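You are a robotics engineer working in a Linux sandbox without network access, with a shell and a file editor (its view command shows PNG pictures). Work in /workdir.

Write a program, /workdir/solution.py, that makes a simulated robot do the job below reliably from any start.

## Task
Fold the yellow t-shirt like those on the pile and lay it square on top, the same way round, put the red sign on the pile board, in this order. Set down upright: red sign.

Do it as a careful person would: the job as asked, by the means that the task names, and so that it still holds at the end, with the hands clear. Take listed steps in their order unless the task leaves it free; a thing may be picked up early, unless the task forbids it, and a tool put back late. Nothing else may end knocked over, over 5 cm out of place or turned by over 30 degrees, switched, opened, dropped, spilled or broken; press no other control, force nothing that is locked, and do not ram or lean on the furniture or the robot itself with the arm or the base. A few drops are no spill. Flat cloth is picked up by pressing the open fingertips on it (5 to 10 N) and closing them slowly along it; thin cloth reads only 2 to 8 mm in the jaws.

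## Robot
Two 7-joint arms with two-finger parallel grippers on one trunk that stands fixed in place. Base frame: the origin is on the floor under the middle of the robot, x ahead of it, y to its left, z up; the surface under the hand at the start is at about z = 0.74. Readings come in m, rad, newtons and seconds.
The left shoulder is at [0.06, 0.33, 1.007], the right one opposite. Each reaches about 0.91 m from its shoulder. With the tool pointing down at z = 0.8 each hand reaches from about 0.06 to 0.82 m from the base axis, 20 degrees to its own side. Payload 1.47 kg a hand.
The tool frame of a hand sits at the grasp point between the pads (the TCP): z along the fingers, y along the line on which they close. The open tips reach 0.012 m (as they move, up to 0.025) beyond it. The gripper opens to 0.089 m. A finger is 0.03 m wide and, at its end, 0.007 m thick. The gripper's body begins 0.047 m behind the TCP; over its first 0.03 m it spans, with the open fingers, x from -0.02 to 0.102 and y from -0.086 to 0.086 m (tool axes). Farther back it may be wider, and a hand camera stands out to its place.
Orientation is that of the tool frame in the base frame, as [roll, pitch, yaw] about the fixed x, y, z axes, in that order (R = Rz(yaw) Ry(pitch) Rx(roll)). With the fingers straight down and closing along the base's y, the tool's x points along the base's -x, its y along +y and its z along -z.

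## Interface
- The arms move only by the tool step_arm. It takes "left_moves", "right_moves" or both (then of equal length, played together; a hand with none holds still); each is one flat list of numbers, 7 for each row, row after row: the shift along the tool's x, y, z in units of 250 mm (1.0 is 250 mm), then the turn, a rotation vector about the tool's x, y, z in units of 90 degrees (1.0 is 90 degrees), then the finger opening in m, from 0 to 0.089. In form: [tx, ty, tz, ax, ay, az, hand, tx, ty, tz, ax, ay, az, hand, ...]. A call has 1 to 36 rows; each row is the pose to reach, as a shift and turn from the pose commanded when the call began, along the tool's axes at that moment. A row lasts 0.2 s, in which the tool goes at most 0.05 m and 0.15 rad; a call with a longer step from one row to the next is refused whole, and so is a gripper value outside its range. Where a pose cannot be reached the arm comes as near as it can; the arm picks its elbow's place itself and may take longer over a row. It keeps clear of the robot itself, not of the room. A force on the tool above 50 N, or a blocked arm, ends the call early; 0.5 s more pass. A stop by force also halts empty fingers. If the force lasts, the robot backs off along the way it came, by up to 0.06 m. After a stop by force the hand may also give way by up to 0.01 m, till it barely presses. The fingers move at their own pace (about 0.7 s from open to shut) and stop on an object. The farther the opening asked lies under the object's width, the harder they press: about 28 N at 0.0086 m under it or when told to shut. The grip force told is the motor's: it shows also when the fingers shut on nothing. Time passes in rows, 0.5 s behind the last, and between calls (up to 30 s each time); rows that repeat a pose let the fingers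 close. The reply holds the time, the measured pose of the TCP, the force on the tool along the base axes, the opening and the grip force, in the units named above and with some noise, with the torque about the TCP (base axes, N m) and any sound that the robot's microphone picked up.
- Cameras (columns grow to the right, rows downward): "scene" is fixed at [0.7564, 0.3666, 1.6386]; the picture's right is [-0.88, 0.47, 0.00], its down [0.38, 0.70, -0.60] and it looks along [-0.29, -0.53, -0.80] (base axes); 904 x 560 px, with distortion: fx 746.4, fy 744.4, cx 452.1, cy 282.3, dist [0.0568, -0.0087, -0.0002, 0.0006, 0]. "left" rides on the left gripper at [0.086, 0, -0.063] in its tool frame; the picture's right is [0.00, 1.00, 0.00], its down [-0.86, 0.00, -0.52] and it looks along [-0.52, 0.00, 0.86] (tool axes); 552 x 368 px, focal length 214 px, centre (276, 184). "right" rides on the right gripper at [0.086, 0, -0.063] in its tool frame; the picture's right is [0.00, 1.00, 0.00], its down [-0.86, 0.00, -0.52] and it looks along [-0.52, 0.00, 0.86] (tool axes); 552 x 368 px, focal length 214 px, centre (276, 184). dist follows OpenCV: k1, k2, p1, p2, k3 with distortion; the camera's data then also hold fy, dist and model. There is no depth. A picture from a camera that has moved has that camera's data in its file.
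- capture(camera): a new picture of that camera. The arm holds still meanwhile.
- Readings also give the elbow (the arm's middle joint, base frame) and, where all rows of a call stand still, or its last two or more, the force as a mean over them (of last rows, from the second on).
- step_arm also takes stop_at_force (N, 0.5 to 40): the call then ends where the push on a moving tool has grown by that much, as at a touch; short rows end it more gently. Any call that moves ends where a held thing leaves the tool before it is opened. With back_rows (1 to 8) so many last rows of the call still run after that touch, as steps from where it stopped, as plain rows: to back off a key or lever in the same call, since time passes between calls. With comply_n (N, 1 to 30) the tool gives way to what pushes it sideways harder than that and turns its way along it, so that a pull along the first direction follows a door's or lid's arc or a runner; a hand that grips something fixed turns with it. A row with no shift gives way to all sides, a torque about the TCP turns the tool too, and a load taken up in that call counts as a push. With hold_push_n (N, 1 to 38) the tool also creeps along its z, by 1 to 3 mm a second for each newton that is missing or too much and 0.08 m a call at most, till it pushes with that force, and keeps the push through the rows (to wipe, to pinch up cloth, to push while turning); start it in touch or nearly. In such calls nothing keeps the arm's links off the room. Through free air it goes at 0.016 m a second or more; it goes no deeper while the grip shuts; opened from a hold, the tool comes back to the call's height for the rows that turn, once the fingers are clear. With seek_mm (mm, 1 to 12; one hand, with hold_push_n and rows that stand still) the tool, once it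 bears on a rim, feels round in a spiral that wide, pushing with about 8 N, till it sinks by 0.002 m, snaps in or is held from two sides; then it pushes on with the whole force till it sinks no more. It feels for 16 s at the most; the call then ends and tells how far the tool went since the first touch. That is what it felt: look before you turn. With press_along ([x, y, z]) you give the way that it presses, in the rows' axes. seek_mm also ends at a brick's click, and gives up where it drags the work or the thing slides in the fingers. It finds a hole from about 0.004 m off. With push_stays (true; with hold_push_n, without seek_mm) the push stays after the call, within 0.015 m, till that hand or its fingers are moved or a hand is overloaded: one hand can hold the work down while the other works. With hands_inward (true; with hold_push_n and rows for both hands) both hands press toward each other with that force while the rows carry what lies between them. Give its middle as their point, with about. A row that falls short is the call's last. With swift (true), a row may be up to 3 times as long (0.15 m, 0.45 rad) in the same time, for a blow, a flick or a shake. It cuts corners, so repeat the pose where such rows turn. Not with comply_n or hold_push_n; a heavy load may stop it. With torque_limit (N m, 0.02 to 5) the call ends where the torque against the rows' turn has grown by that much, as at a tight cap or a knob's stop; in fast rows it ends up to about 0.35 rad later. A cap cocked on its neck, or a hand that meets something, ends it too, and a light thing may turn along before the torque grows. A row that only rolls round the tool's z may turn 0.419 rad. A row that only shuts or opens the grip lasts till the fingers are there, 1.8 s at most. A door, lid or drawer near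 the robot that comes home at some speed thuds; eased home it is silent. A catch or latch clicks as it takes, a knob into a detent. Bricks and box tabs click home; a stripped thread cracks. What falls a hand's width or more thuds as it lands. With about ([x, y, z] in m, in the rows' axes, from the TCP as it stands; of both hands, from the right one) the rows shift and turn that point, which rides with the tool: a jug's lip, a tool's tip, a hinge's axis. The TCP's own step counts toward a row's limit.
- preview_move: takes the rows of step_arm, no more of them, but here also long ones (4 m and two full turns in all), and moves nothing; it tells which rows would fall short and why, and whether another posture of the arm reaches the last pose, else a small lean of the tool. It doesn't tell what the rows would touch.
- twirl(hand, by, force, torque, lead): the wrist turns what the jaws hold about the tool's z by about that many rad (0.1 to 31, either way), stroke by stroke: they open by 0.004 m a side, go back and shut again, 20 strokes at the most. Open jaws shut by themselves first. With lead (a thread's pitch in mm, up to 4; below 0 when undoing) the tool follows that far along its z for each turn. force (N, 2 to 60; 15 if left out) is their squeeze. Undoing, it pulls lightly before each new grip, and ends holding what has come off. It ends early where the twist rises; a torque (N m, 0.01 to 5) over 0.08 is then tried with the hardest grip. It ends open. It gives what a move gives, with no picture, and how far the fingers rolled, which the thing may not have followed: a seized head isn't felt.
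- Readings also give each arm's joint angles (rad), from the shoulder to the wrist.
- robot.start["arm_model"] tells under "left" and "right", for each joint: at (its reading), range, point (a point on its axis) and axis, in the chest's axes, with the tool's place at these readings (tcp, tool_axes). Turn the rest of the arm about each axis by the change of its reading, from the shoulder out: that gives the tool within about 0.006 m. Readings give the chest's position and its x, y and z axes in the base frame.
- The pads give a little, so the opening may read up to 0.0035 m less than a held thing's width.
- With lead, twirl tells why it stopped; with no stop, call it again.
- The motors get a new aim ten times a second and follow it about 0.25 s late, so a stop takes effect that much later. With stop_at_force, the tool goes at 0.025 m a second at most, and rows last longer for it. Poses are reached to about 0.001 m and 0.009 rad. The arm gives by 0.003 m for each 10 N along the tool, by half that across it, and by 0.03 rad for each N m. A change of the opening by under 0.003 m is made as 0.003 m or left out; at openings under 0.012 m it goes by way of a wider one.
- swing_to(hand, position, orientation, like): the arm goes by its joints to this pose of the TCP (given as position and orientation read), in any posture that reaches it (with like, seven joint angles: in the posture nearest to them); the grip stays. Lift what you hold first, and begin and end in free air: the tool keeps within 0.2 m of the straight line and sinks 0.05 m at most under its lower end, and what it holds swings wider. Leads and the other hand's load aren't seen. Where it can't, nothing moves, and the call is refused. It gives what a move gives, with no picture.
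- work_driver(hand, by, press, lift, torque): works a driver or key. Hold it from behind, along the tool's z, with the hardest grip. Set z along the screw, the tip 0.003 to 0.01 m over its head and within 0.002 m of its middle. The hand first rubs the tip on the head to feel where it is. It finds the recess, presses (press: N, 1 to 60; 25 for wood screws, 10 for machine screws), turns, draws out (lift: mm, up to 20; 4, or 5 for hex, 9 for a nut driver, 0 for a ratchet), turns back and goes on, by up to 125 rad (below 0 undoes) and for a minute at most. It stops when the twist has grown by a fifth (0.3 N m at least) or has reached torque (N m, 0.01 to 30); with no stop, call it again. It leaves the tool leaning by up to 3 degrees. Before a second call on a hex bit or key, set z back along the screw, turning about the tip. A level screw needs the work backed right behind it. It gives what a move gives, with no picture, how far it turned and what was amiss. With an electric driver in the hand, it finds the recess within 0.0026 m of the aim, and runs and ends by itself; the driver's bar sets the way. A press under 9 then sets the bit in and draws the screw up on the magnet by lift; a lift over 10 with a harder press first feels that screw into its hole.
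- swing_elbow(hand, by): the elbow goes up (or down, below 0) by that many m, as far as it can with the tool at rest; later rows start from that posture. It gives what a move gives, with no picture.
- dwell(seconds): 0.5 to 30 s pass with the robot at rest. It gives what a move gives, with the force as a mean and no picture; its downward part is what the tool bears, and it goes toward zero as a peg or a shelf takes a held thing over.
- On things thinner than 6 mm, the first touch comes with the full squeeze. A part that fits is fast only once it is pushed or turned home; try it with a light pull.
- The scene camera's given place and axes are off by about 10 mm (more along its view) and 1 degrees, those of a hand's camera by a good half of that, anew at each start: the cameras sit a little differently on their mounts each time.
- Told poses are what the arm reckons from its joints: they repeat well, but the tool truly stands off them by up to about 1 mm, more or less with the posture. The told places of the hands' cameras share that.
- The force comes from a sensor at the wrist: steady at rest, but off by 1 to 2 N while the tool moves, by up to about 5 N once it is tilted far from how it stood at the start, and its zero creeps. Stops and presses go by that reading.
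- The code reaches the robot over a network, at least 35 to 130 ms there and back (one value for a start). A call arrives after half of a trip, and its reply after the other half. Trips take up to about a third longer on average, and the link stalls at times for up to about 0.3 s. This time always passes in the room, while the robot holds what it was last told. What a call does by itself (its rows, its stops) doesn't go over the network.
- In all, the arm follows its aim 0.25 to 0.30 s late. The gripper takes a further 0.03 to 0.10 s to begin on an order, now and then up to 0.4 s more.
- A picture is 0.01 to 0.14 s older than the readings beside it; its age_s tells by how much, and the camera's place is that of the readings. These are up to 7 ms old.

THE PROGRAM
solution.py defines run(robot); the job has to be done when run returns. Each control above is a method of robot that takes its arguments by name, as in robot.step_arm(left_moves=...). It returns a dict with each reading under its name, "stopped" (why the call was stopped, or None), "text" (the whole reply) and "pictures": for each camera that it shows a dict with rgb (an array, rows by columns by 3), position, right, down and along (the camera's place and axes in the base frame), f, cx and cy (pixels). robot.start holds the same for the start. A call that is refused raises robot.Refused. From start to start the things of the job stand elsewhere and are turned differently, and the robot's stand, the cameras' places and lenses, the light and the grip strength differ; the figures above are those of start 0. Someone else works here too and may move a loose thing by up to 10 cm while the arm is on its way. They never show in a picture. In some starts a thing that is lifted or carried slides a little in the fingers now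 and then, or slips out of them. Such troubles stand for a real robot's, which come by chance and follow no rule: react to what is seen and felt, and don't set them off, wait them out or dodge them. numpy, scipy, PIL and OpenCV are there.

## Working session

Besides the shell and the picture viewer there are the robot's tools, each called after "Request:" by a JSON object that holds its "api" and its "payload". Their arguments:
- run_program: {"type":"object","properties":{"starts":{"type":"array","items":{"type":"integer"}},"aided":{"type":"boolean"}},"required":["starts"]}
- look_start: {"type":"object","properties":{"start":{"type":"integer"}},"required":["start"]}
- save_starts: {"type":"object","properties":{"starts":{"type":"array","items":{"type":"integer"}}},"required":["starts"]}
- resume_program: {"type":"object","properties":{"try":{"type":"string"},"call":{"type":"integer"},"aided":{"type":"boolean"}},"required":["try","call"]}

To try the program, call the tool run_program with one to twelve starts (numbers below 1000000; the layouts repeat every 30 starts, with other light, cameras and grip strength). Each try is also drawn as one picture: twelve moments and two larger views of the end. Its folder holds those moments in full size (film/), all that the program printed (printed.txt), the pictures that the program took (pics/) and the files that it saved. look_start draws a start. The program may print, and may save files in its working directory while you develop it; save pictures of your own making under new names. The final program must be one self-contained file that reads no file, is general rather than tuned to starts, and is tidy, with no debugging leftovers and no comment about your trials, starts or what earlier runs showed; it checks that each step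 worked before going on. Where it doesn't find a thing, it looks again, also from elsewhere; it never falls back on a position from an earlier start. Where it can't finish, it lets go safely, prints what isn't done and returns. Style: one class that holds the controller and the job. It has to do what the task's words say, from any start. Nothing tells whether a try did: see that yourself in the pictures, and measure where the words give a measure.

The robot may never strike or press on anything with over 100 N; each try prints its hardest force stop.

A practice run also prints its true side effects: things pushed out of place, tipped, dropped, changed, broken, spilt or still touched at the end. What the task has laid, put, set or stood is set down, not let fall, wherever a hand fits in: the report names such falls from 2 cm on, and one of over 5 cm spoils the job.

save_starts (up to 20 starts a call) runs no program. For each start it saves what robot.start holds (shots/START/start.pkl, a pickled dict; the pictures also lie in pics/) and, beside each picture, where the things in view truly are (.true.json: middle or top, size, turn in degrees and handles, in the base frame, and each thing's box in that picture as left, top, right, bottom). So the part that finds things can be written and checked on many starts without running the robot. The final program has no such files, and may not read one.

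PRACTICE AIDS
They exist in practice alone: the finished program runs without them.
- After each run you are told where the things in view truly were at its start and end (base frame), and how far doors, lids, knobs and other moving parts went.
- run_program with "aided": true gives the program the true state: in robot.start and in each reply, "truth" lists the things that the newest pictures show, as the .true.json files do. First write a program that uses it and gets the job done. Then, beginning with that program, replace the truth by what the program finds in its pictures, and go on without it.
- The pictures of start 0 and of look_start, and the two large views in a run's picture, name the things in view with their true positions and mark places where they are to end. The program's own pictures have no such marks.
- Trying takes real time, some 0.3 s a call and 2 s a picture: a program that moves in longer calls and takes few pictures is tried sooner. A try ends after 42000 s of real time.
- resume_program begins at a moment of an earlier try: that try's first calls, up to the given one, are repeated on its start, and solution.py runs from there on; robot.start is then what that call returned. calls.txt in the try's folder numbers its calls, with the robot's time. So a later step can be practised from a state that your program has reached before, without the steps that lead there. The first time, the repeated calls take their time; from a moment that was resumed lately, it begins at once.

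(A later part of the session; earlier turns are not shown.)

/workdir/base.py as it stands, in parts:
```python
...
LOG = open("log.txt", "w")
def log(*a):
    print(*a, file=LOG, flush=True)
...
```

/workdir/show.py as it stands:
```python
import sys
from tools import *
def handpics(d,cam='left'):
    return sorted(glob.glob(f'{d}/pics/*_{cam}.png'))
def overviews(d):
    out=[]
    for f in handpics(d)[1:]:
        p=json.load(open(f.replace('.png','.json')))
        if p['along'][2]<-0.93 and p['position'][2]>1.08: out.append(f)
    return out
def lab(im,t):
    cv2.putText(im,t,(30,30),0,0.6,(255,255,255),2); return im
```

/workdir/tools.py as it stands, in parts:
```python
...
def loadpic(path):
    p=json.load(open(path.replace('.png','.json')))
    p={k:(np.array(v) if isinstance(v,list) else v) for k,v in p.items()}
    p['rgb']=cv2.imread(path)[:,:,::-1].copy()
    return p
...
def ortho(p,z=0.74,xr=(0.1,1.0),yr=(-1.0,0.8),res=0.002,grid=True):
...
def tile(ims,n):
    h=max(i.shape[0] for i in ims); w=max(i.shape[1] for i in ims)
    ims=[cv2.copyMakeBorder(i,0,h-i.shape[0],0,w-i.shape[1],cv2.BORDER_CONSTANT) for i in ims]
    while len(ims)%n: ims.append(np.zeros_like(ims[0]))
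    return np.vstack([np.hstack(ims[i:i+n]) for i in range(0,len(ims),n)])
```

View /workdir/v/a.png

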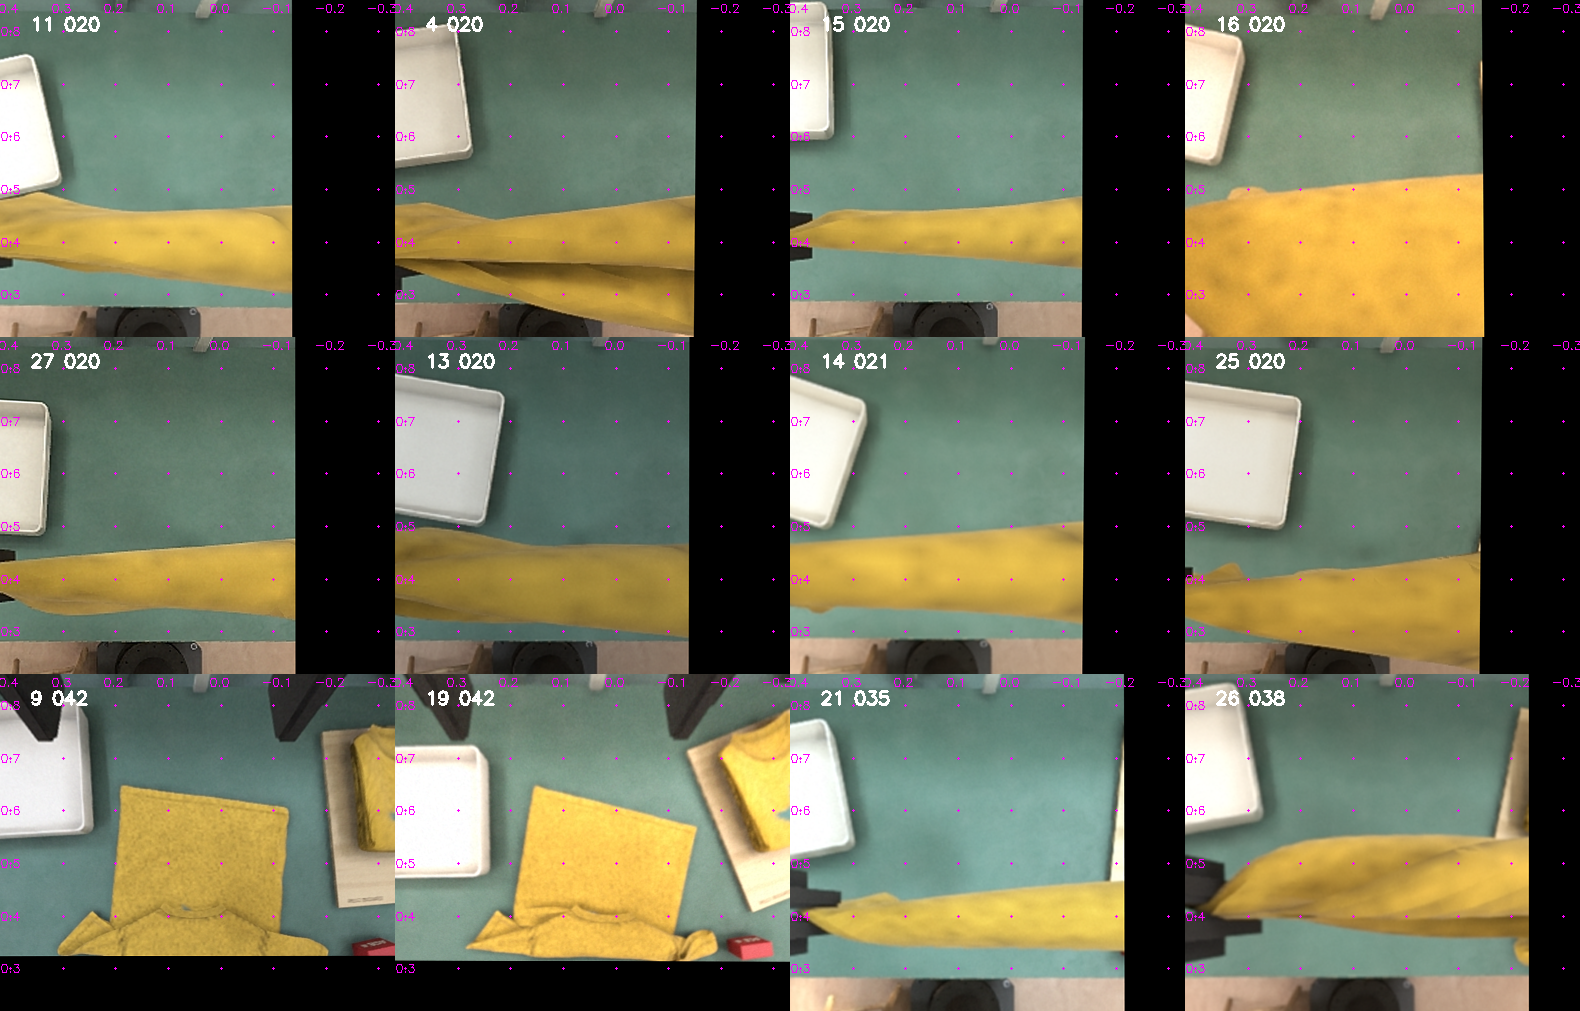

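```bash
cd /workdir; sed -i "s/p\['position'\]\[2\]>1.08/p['position'][2]>1.08 and p['right'][1]>0.9/" show.py; python3 -c "
from show import *
ims=[]
for n in (11,4,15,16,27,13,14,25,9,19,21,26):
    f=overviews(f'runs/006_start{n}')
    k=f[0]
    ims.append(lab(ortho(loadpic(k),xr=(0.28,0.86),yr=(-0.33,0.42),res=0.0019),f'{n} '+k[-12:-9]))
for n in (11,4,15,27):
    k=overviews(f'runs/006_start{n}')[-1]
    ims.append(lab(ortho(loadpic(k),xr=(0.28,0.86),yr=(-0.33,0.42),res=0.0019),f'{n} '+k[-12:-9]))
cv2.imwrite('v/a.png',tile(ims,4))"; grep -B1 -i "TEXT" runs/006_start16/log.txt | sed -E 's/ q=[^]]*]//g; s/real=[0-9.]* //' | grep -v "stops so far" | cut -c1-250 | head -24
```

```text
t=35.9 rows=13 stopped in row 8 (right hand): the force on the tool changed by as much as was asked; the commanded pose now lies on the row's line, as far along as the tool got | l [0.4065, 0.282, 1.1996] w=0.0048 g=27.8 f=[0.1, -0.7, 0.1] | r [0.406
      TEXT stopped in row 8 (right hand): the force on the tool changed by as much as was asked; the commanded pose now lies on the row's line, as far along as the tool got
--
t=53.0 rows=12 stopped in row 10 (left hand): the force on the tool passed its limit at 64 N (the readings are from after the stop) (hand on the other arm); the commanded pose is now the measured one | l [0.336, 0.2893, 0.8595] w=0.0324 g=0.1 f=[-0.1
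      TEXT right hand out of reach, approached as far as the arm can: row 9 (row 9: the arm would meet the other arm; short by 0.017 m and 0.0 rad)
      TEXT stopped in row 10 (left hand): the force on the tool passed its limit at 64 N (the readings are from after the stop) (hand on the other arm); the commanded pose is now the measured one
t=56.3 rows=7 None | l [0.3362, 0.2874, 0.8358] w=0.0 g=22.4 f=[0.0, -0.1, 0.2] | r [0.3302, 0.1575, 0.8405] w=0.0 g=21.0 f=[0.0, 0.0, -0.1]
--
t=57.4 rows=12 None | l [0.3425, 0.2928, 0.801] w=0.0 g=22.1 f=[2.1, 28.2, -0.1] | r [0.3301, 0.1955, 0.8193] w=0.0 g=20.4 f=[-2.4, -28.2, 0.4]
      TEXT left hand out of reach, approached as far as the arm can: row 2 (row 2: the arm would meet the other arm; short by 0.029 m and 0.052 rad)
      TEXT right hand out of reach, approached as far as the arm can: row 2 (row 2: the arm would meet the other arm; short by 0.032 m and 0.035 rad)
--
t=64.1 rows=7 stopped in row 6 (left hand): the force on the tool passed its limit at 54 N (the readings are from after the stop) (hand on the other arm); the commanded pose is now the measured one | l [0.3428, 0.2953, 0.8716] w=0.0248 g=0.1 f=[1.2, 
      TEXT right hand out of reach, approached as far as the arm can: row 5 (row 5: the arm would meet the other arm; short by 0.025 m and 0.017 rad)
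      TEXT stopped in row 6 (left hand): the force on the tool passed its limit at 54 N (the readings are from after the stop) (hand on the other arm); the commanded pose is now the measured one
--
t=67.8 rows=10 None | l [0.3427, 0.2172, 0.9798] w=0.0248 g=0.0 f=[0.1, -0.1, 0.2] | r [0.3305, -0.2178, 0.9868] w=0.0248 g=0.0 f=[0.2, 0.0, -0.2]
t=70.0 rows=4 None | l [0.349, 0.148, 0.9479] w=0.0248 g=0.0 f=[0.1, -0.2, 0.2] | r [0.4694, -0.2204, 0.9502] w=0.0248 g=0.1 f=[0.0, 0.1, 0.1]
--
t=72.5 rows=10 None | l [0.3523, -0.0221, 0.8816] w=0.04 g=0.1 f=[2.7, 17.3, -3.7] | r [0.5021, -0.0409, 0.8847] w=0.04 g=0.2 f=[-1.9, -16.2, 3.9]
      TEXT left hand out of reach, approached as far as the arm can: row 5 (row 5: the arm would meet the other arm; short by 0.027 m and 0.0 rad)
t=74.8 rows=7 None | l [0.3525, -0.0235, 0.8701] w=0.0 g=21.3 f=[1.5, 17.1, 0.7] | r [0.5022, -0.0413, 0.8744] w=0.0 g=20.5 f=[-1.4, -17.2, -0.5]
t=78.1 rows=14 stopped in row 3 (right hand): the force on the tool passed its limit at 71 N (the readings are from after the stop) (hand on the other arm); the commanded pose is now the measured one | l [0.361, -0.0291, 0.8487] w=0.0 g=21.3 f=[0.5, 
      TEXT stopped in row 3 (right hand): the force on the tool passed its limit at 71 N (the readings are from after the stop) (hand on the other arm); the commanded pose is now the measured one
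```

View /workdir/v/a.png

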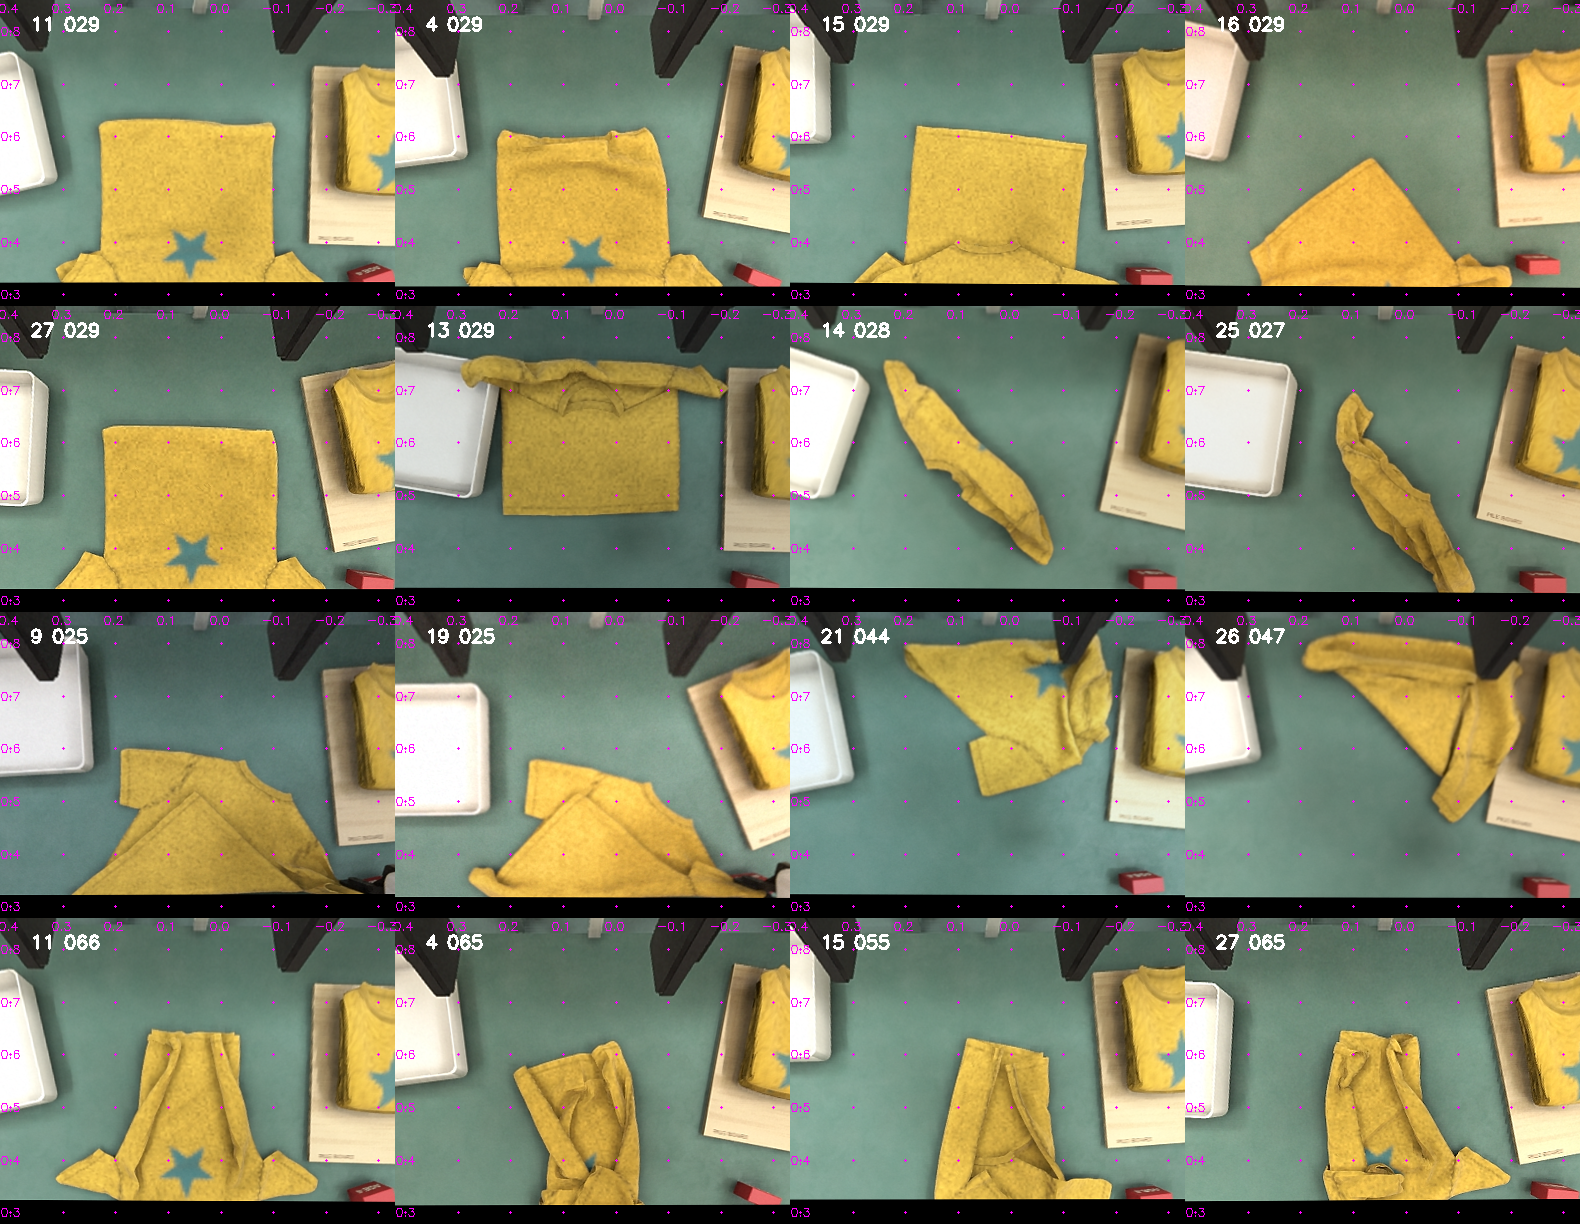

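```bash
cd /workdir
python3 -c "
from show import *
ims=[]
for n,k in ((9,'025'),(19,'025'),(9,'042'),(11,'029')):
    ims.append(lab(ortho(loadpic(f'runs/006_start{n}/pics/{k}_left.png'),z=0.743,xr=(0.30,0.68),yr=(-0.25,0.33),res=0.00075),f'{n} '+k))
cv2.imwrite('v/a.png',tile(ims,2))"; for n in 9 19; do grep -E "^snap" runs/006_start$n/log.txt | sed -n '8,9p' | cut -c1-200; done
```

```text
snap left [[0.528, 0.051, 0.746], [0.327, 0.289, 0.747], [0.606, 0.177, 0.744], [0.364, -0.229, 0.791]] [0.541, -0.079, 0.742] 0.6 0.824
snap left [[0.4, -0.124, 0.908], [0.408, 0.173, 0.863], [0.413, 0.303, 1.173], [0.415, -0.211, 1.187]] [0.429, 0.053, 1.122] 0.13 1.223
snap left [[0.514, 0.074, 0.746], [0.366, 0.278, 0.746], [0.578, 0.155, 0.744], [0.355, -0.228, 0.798]] [0.487, -0.092, 0.742] 0.54 0.828
snap left [[0.405, -0.14, 0.937], [0.403, 0.154, 0.86], [0.407, 0.288, 1.169], [0.406, -0.207, 1.187]] [0.432, 0.03, 1.143] 0.16 1.22
```

View /workdir/v/a.png

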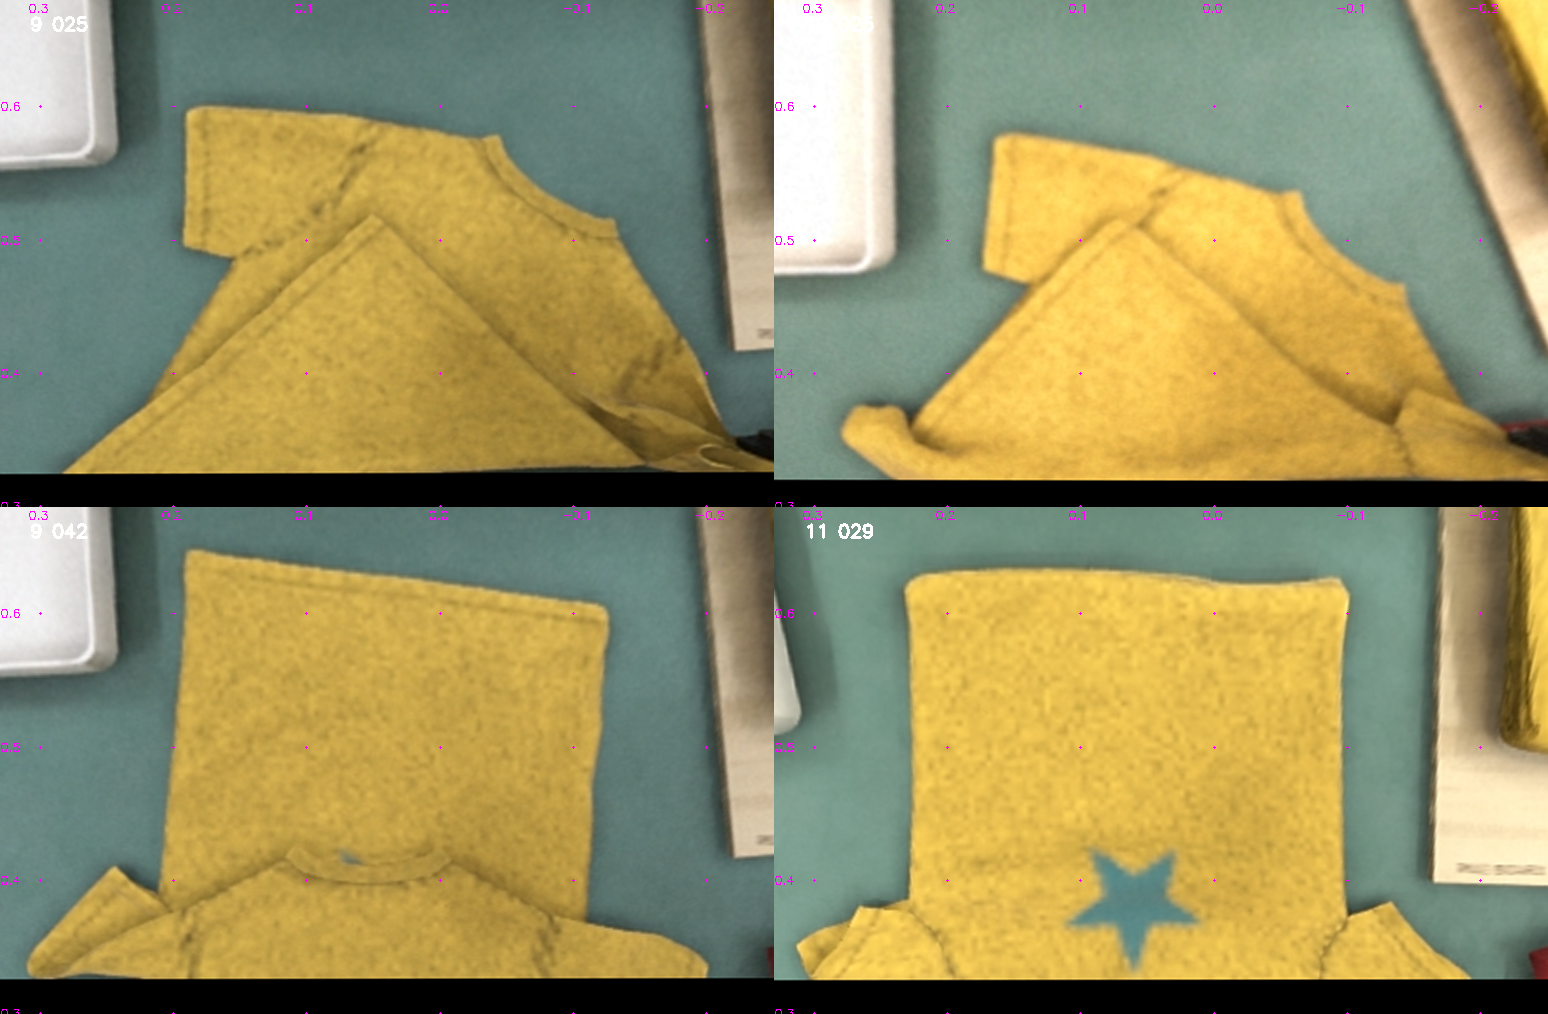

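```bash
cd /workdir; sed -E 's/ q=[^]]*]//g; s/real=[0-9.]* //' runs/006_start27/log.txt | grep -v "^snap" | sed -n '19,36p' | cut -c1-200; echo; for n in 11 4 15 27 9 19 21 26 13 14 25 16; do echo -n "$n: "; grep -oE "w=0.0[01][0-9]* g=[0-9.]+" runs/006_start$n/log.txt | uniq | sed 's/w=0.0//; s/ g=/:/' | tr '\n' ' ' | cut -c1-230; echo; done; echo; grep -h "TEXT" runs/006_start{11,4,15,27,9,19,21,26,13,14,25}/log.txt | grep -v "stops so far\|changed by as much" | sed -E 's/[0-9.]+/N/g' | sort | uniq -c | sort -rn | head
```

```text
t=60.4 rows=7 None | l [0.3667, 0.2839, 0.7665] w=0.0022 g=15.2 f=[0.2, -1.4, 5.9]
   off left [-0.0005  0.0012 -0.006 ] 0.006
t=63.5 rows=12 None | l [0.3655, -0.0043, 0.7707] w=0.0022 g=14.8 f=[0.6, 0.6, -0.3]
t=66.3 rows=8 None | l [0.3655, -0.0048, 0.9214] w=0.0248 g=0.1 f=[-0.1, -0.3, 0.2]
t=68.8 rows=9 None | l [0.5846, 0.1993, 0.7704] w=0.04 g=0.0 f=[0.4, -0.2, 0.2]
t=71.4 rows=7 None | l [0.5858, 0.1976, 0.767] w=0.0036 g=13.5 f=[-0.2, -1.8, 7.0]
   off left [-0.0021  0.0016 -0.0055] 0.007
t=73.5 rows=6 None | l [0.5819, 0.0901, 0.7712] w=0.0032 g=14.2 f=[-0.1, 0.4, 0.2]
t=76.2 rows=8 None | l [0.5825, 0.09, 0.922] w=0.0252 g=0.0 f=[-0.2, 0.3, -0.4]
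t=78.9 rows=6 None | l [0.4362, 0.2996, 1.0013] w=0.0252 g=0.0 f=[0.0, 0.0, -0.2]
t=82.3 rows=14 None | r [0.37, -0.1726, 0.7687] w=0.0403 g=0.0 f=[0.4, -0.3, -0.4]
t=85.4 rows=7 None | r [0.3726, -0.171, 0.7669] w=0.0 g=15.8 f=[0.9, 0.6, 5.9]
t=88.4 rows=12 None | r [0.3671, 0.1135, 0.7728] w=0.0 g=15.1 f=[0.5, -0.6, 2.7]
   off right [-0.0024 -0.0011 -0.0061] 0.006
t=91.7 rows=8 None | r [0.3676, 0.1134, 0.9206] w=0.0248 g=0.0 f=[-0.1, -0.2, -0.3]
t=95.1 rows=9 None | r [0.5675, -0.0793, 0.7704] w=0.04 g=0.0 f=[0.4, -0.2, -0.7]
t=98.3 rows=7 None | r [0.5689, -0.0769, 0.767] w=0.004 g=16.2 f=[-0.5, 1.3, 6.3]
t=100.1 rows=6 None | r [0.5666, 0.0298, 0.7716] w=0.004 g=16.3 f=[0.6, 0.0, 0.1]

11: 048:27.9 024:27.7 024:28.5 024:28.3 036:7.5 024:27.4 036:6.9 024:27.3 036:6.6 024:27.5 032:6.9 024:28.0 08:2.9 032:23.0 077:3.7 032:22.3 

4: 053:26.0 023:25.6 023:25.3 023:25.7 034:8.4 023:25.8 034:8.5 023:26.2 034:8.6 023:25.9 034:8.4 023:25.8 034:24.5 034:24.6 019:26.4 015:26.2 068:4.0 034:25.7 

15: 056:21.0 024:27.1 024:26.8 024:27.3 028:28.5 024:27.2 028:28.3 024:27.0 028:27.8 024:27.0 028:28.4 024:26.7 049:4.8 021:22.7 046:3.3 018:22.8 032:28.2 032:27.5 

27: 065:7.5 025:22.0 025:21.7 025:22.0 036:22.4 025:22.0 036:21.2 025:21.7 036:21.5 025:21.7 036:22.2 025:21.7 022:15.2 022:14.8 036:13.5 032:14.2 04:16.2 04:16.3 

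9: 065:12.4 029:4.8 029:6.8 029:6.7 029:5.6 029:6.5 029:5.1 029:6.5 029:4.9 029:25.8 029:25.4 029:5.6 025:25.6 029:5.2 025:25.4 029:5.2 025:25.8 029:4.7 

19: 053:21.2 033:4.3 033:3.8 024:20.6 033:3.2 024:21.0 033:4.2 024:21.0 033:3.4 035:16.4 035:16.8 033:3.8 035:16.8 033:3.7 035:17.1 033:3.8 033:16.9 033:4.1 

21: 06:6.8 024:21.9 024:21.2 024:21.9 024:21.7 024:21.6 024:21.5 024:22.7 024:21.6 024:22.3 052:4.4 024:22.3 024:21.8 048:4.2 024:21.8 052:4.6 024:21.9 052:4.5 

26: 053:27.7 027:13.4 027:12.5 023:28.3 023:28.1 023:27.3 023:28.2 023:27.1 023:27.6 053:27.8 023:28.1 023:27.6 053:27.7 023:27.8 053:27.6 023:27.8 053:27.9 

13: 065:12.5 024:28.1 024:27.3 024:28.0 032:3.8 024:27.4 032:4.3 024:27.7 032:4.4 024:27.7 032:4.0 024:27.8 

14: 053:27.6 024:27.6 024:28.2 036:28.0 024:27.7 036:28.4 024:28.5 036:28.2 024:28.1 036:27.8 024:27.7 

25: 057:16.2 024:22.9 024:23.1 024:23.8 027:22.6 024:22.5 027:22.7 024:23.0 027:23.5 024:23.4 027:23.1 024:22.9 

16: 044:27.9 024:28.2 024:27.7 024:28.2 048:27.9 024:27.8 048:27.8 024:28.1 048:27.8 024:27.6 048:27.4 024:28.2 


      4       TEXT left hand out of reach, approached as far as the arm can: row N (row N: the arm is stretched; short by N m and N rad)
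      2       TEXT right hand out of reach, approached as far as the arm can: row N (row N: the arm is stretched; short by N m and N rad)
```

```bash
cd /workdir; sed -E 's/ q=[^]]*]//g; s/real=[0-9.]* //' runs/006_start21/log.txt | sed -n '17,60p' | grep -v "TEXT stop" | cut -c1-190 | tail -26
```

```text
t=37.7 rows=3 None | l [0.4152, 0.0821, 1.3492] w=0.0024 g=21.5 f=[0.2, -0.2, -1.3]
snap right [[0.448, 0.048, 1.042], [0.412, 0.069, 1.312], [0.379, 0.069, 1.047], [0.52, 0.126, 0.854]] [0.373, 0.011, 0.954] 0.15 1.35
t=38.9 rows=3 None | l [0.4145, 0.0817, 1.35] w=0.0024 g=22.7 f=[0.2, -0.1, -0.9]
snap right [[0.452, 0.094, 1.03], [0.422, 0.058, 1.318], [0.412, 0.036, 1.032], [0.407, 0.221, 0.849]] [0.475, 0.033, 0.936] 0.18 1.346
t=41.7 rows=10 None | l [0.4148, 0.0819, 1.3497] w=0.0024 g=21.6 f=[0.2, 0.0, -0.7]
snap right [[0.465, 0.054, 1.045], [0.42, 0.084, 1.311], [0.394, 0.018, 1.043], [0.434, 0.154, 0.861]] [0.437, -0.026, 0.951] 0.14 1.353
t=43.3 rows=4 None | l [0.4143, 0.0817, 1.35] w=0.0024 g=22.3 f=[0.3, -0.3, -0.8]
snap right [[0.373, 0.04, 1.035], [0.434, 0.08, 1.315], [0.357, 0.119, 1.029], [0.48, 0.033, 0.846]] [0.315, 0.075, 0.933] 0.16 1.348
t=50.7 rows=8 None | r [0.3727, 0.0432, 1.0507] w=0.0052 g=4.4 f=[-0.8, -1.3, 1.9]
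t=52.1 rows=4 None | l [0.4148, 0.0818, 1.3495] w=0.0024 g=22.3 f=[0.6, -0.4, -1.7]
t=54.6 rows=9 None | l [0.4145, 0.1617, 1.199] w=0.0024 g=21.8 f=[0.1, -0.3, -0.2] | r [0.4141, -0.0584, 1.2006] w=0.0048 g=4.2 f=[-0.3, -0.4, 0.3]
t=57.8 rows=12 stopped in row 7 (left hand): the force on the tool changed by as much as was asked; the commanded pose now lies on the row's line, as far along as the tool got | l [0.4143, 0
width 0.3306
snap left [[0.441, -0.066, 1.039], [0.413, 0.212, 1.159], [0.397, 0.047, 0.942], [0.458, -0.155, 1.055]] [0.444, -0.133, 1.023] 0.13 1.234
snap right [[0.441, -0.066, 1.04], [0.413, 0.212, 1.159], [0.396, 0.047, 0.943], [0.457, -0.159, 1.056]] [0.444, -0.135, 1.024] 0.13 1.235
snap scene [[0.441, -0.066, 1.04], [0.413, 0.212, 1.159], [0.398, 0.047, 0.942], [0.459, -0.164, 1.057]] [0.442, -0.135, 1.024] 0.13 1.235
t=63.6 rows=24 None | l [0.7336, 0.2087, 0.785] w=0.0024 g=21.9 f=[0.2, -0.5, -0.2] | r [0.7331, -0.1055, 0.7851] w=0.0052 g=4.5 f=[-0.8, 0.3, 0.6]
snap scene [[0.631, -0.081, 0.742], [0.745, 0.211, 0.746], [0.505, 0.04, 0.747], [0.709, -0.152, 0.741]] [0.611, -0.166, 0.742] 0.42 0.824
t=66.0 rows=6 None | l [0.7333, 0.2184, 0.9195] w=0.0352 g=0.1 f=[0.1, -0.5, 0.0] | r [0.7333, -0.1152, 0.9205] w=0.0352 g=0.0 f=[-0.4, 0.2, 0.5]
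t=69.9 rows=12 None | l [0.5837, 0.1023, 1.0799] w=0.0888 g=0.0 f=[-0.3, 0.0, 0.1] | r [0.3846, -0.2994, 1.0507] w=0.0888 g=0.0 f=[-0.2, -0.1, 0.2]
snap left [[0.63, -0.081, 0.742], [0.774, 0.196, 0.742], [0.505, 0.04, 0.747], [0.71, -0.153, 0.741]] [0.61, -0.166, 0.742] 0.5 0.806
snap scene [[0.63, -0.081, 0.742], [0.774, 0.196, 0.742], [0.505, 0.04, 0.747], [0.71, -0.153, 0.741]] [0.61, -0.166, 0.742] 0.5 0.806
wall 1798777599.0319216
```

```bash
cd /workdir && ls -la && cat base.py
```

```text
total 88
drwxr-xr-x  7 agent agent  4096 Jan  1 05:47 .
drwxr-xr-x 22 root  root   4096 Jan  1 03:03 ..
-rw-r--r--  1 agent agent  5355 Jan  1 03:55 base.py
-rw-r--r--  1 agent agent  3430 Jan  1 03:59 e.py
-rw-r--r--  1 agent agent  1646 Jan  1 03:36 kin.py
-rw-r--r--  1 agent agent  5288 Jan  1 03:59 lib.py
-rw-r--r--  1 agent agent  2008 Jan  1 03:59 mock.py
drwxr-xr-x  2 agent agent  4096 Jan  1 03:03 pics
drwxr-xr-x 19 agent agent  4096 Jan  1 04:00 runs
drwxr-xr-x 32 agent agent  4096 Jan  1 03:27 shots
-rw-r--r--  1 agent agent   412 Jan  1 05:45 show.py
-rw-r--r--  1 agent agent 14728 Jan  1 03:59 solution.py
drwxr-xr-x  3 agent agent  4096 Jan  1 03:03 start0
-rw-r--r--  1 agent agent   655 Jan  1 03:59 starts.py
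-rw-r--r--  1 agent agent  1765 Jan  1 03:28 tools.py
drwxr-xr-x  2 agent agent  4096 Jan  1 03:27 v
import time
import numpy as np
import cv2
from scipy.spatial.transform import Rotation as Rot

HANDS = ("left", "right")
SIDE = {"left": 1, "right": -1}
LOG = open("log.txt", "w")
def log(*a):
    print(*a, file=LOG, flush=True)
def inward(h, tilt):
    a = np.radians(tilt); s = SIDE[h]
    return frame([0, -s * np.sin(a), -np.cos(a)], [0, -s * np.cos(a), np.sin(a)])
def hand(h, yaw, lean=(0, 0)):
    """yaw mirrored per hand: 0 camera near, 90 inward, 180 far, 270 outward; lean: fingers toward +x, +y (deg)."""
    v = np.radians([lean[1], -lean[0], 0.0])
    return Rot.from_rotvec(v).as_matrix() @ down(SIDE[h] * yaw)
OPEN = 0.089
def down(yaw=0.0, pitch=0.0, roll=0.0):
    """degrees; pitch>0 tips the fingers toward the hand's own forward."""
    return Rot.from_euler("ZYX", [yaw, -pitch, roll], degrees=True).as_matrix() @ np.diag([-1.0, 1.0, -1.0])

def frame(z, x):
    z = np.array(z, float); z /= np.linalg.norm(z)
    x = np.array(x, float); x -= z * (x @ z); x /= np.linalg.norm(x)
    return np.column_stack([x, np.cross(z, x), z])

class Base:
    def __init__(self, robot):
        self.robot = robot
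        self.pos, self.rot, self.grip = {}, {}, {}
        self.t0 = time.time()
        self.note(robot.start, True)
        for h in HANDS:
            w = robot.start[h + "_width"]
            self.grip[h] = w if robot.start[h + "_grip_force"] < 5 else 0.0

    def note(self, reply, reset=False):
        self.last = reply
        for h in HANDS:
            p = np.array(reply[h + "_position"], float)
            r = Rot.from_euler("xyz", reply[h + "_orientation"]).as_matrix()
            if reset or np.linalg.norm(p - self.pos[h]) > 0.006 or Rot.from_matrix(r.T @ self.rot[h]).magnitude() > 0.04:
                if not reset:
                    log("   off", h, (p - self.pos[h]).round(4), round(Rot.from_matrix(r.T @ self.rot[h]).magnitude(), 3))
                self.pos[h], self.rot[h] = p, r
        return reply

    def rows(self, paths, **kw):
        n = len(next(iter(paths.values())))
        for a in range(0, n, 36):
            args = {}
            for h, path in paths.items():
                flat = []
                for p, r, g in path[a:a + 36]:
                    flat += list(self.rot[h].T @ (p - self.pos[h]) / 0.25)
                    flat += list(Rot.from_matrix(self.rot[h].T @ r).as_rotvec() / (np.pi / 2))
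                    flat.append(g)
                args[h + "_moves"] = [float(v) for v in flat]
            t = time.time()
            reply = self.robot.step_arm(**args, **kw)
            for h, path in paths.items():
                self.pos[h], self.rot[h], self.grip[h] = path[a:a + 36][-1]
            self.note(reply, reset=bool(reply["stopped"]) or "hold_push_n" in kw)
            log(f"t={reply['time_s']:.1f} real={time.time()-t:.1f} rows={min(36,n-a)}", reply["stopped"], *[f"| {h[0]} {reply[h+'_position']} w={reply[h+'_width']} g={reply[h+'_grip_force']} f={reply[h+'_ft_force']} q={np.round(reply[h+'_joint angles'],1).tolist()}" for h in paths])
            for line in reply["text"].split("\n"):
                if not line.startswith(("time_s", "left_", "right_", "chest ", "left joints", "right joints")):
                    log("      TEXT", line)
            if reply["stopped"] or any(np.linalg.norm(self.pos[h] - paths[h][a:a + 36][-1][0]) > 0.02 for h in paths):
                break
        return reply

    def move(self, *ways, step=0.045, turn=0.14, **kw):
        """ways: dicts hand -> (pos, rot, grip), None keeps."""
        hands = [h for h in HANDS if any(h in w for w in ways)]
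        cur = {h: (self.pos[h], self.rot[h], self.grip[h]) for h in hands}
        paths = {h: [] for h in hands}
        for w in ways:
            goal = {}
            for h in hands:
                g = tuple(w.get(h, ())) + (None,) * 3
                goal[h] = tuple(cur[h][i] if g[i] is None else (np.array(g[i], float) if i < 2 else g[i]) for i in range(3))
            rv = {h: Rot.from_matrix(cur[h][1].T @ goal[h][1]).as_rotvec() for h in hands}
            n = max(max(np.linalg.norm(goal[h][0] - cur[h][0]) / w.get("step", step), np.linalg.norm(rv[h]) / turn) for h in hands)
            n = max(w.get("n", 1), int(np.ceil(n)))
            for k in range(1, n + 1):
                for h in hands:
                    s = k / n
                    g = cur[h][2] + s * (goal[h][2] - cur[h][2]) if w.get("slow") else goal[h][2]
                    paths[h].append((cur[h][0] + s * (goal[h][0] - cur[h][0]), cur[h][1] @ Rot.from_rotvec(s * rv[h]).as_matrix(), g))
            cur = goal
        return self.rows(paths, **kw)

    def snap(self, cam):
        t = time.time()
        r = self.robot.capture(camera=cam)
        log("snap", cam, f"real={time.time()-t:.1f}")
        if "truth" in r:
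            for t in r["truth"] if isinstance(r["truth"], list) else r["truth"]["things"]:
                if t["name"] == "yellow t-shirt":
                    log("   ", {k: v for k, v in t.items() if k not in ("name", "box")})
        return r["pictures"][cam]

    def swing(self, h, p, r, like):
        reply = self.robot.swing_to(hand=h, position=list(map(float, p)), orientation=Rot.from_matrix(r).as_euler("xyz").tolist(), like=like)
        self.note(reply, True)
        log("swing", h, reply["time_s"], reply[h + "_joint angles"], reply["stopped"])
```

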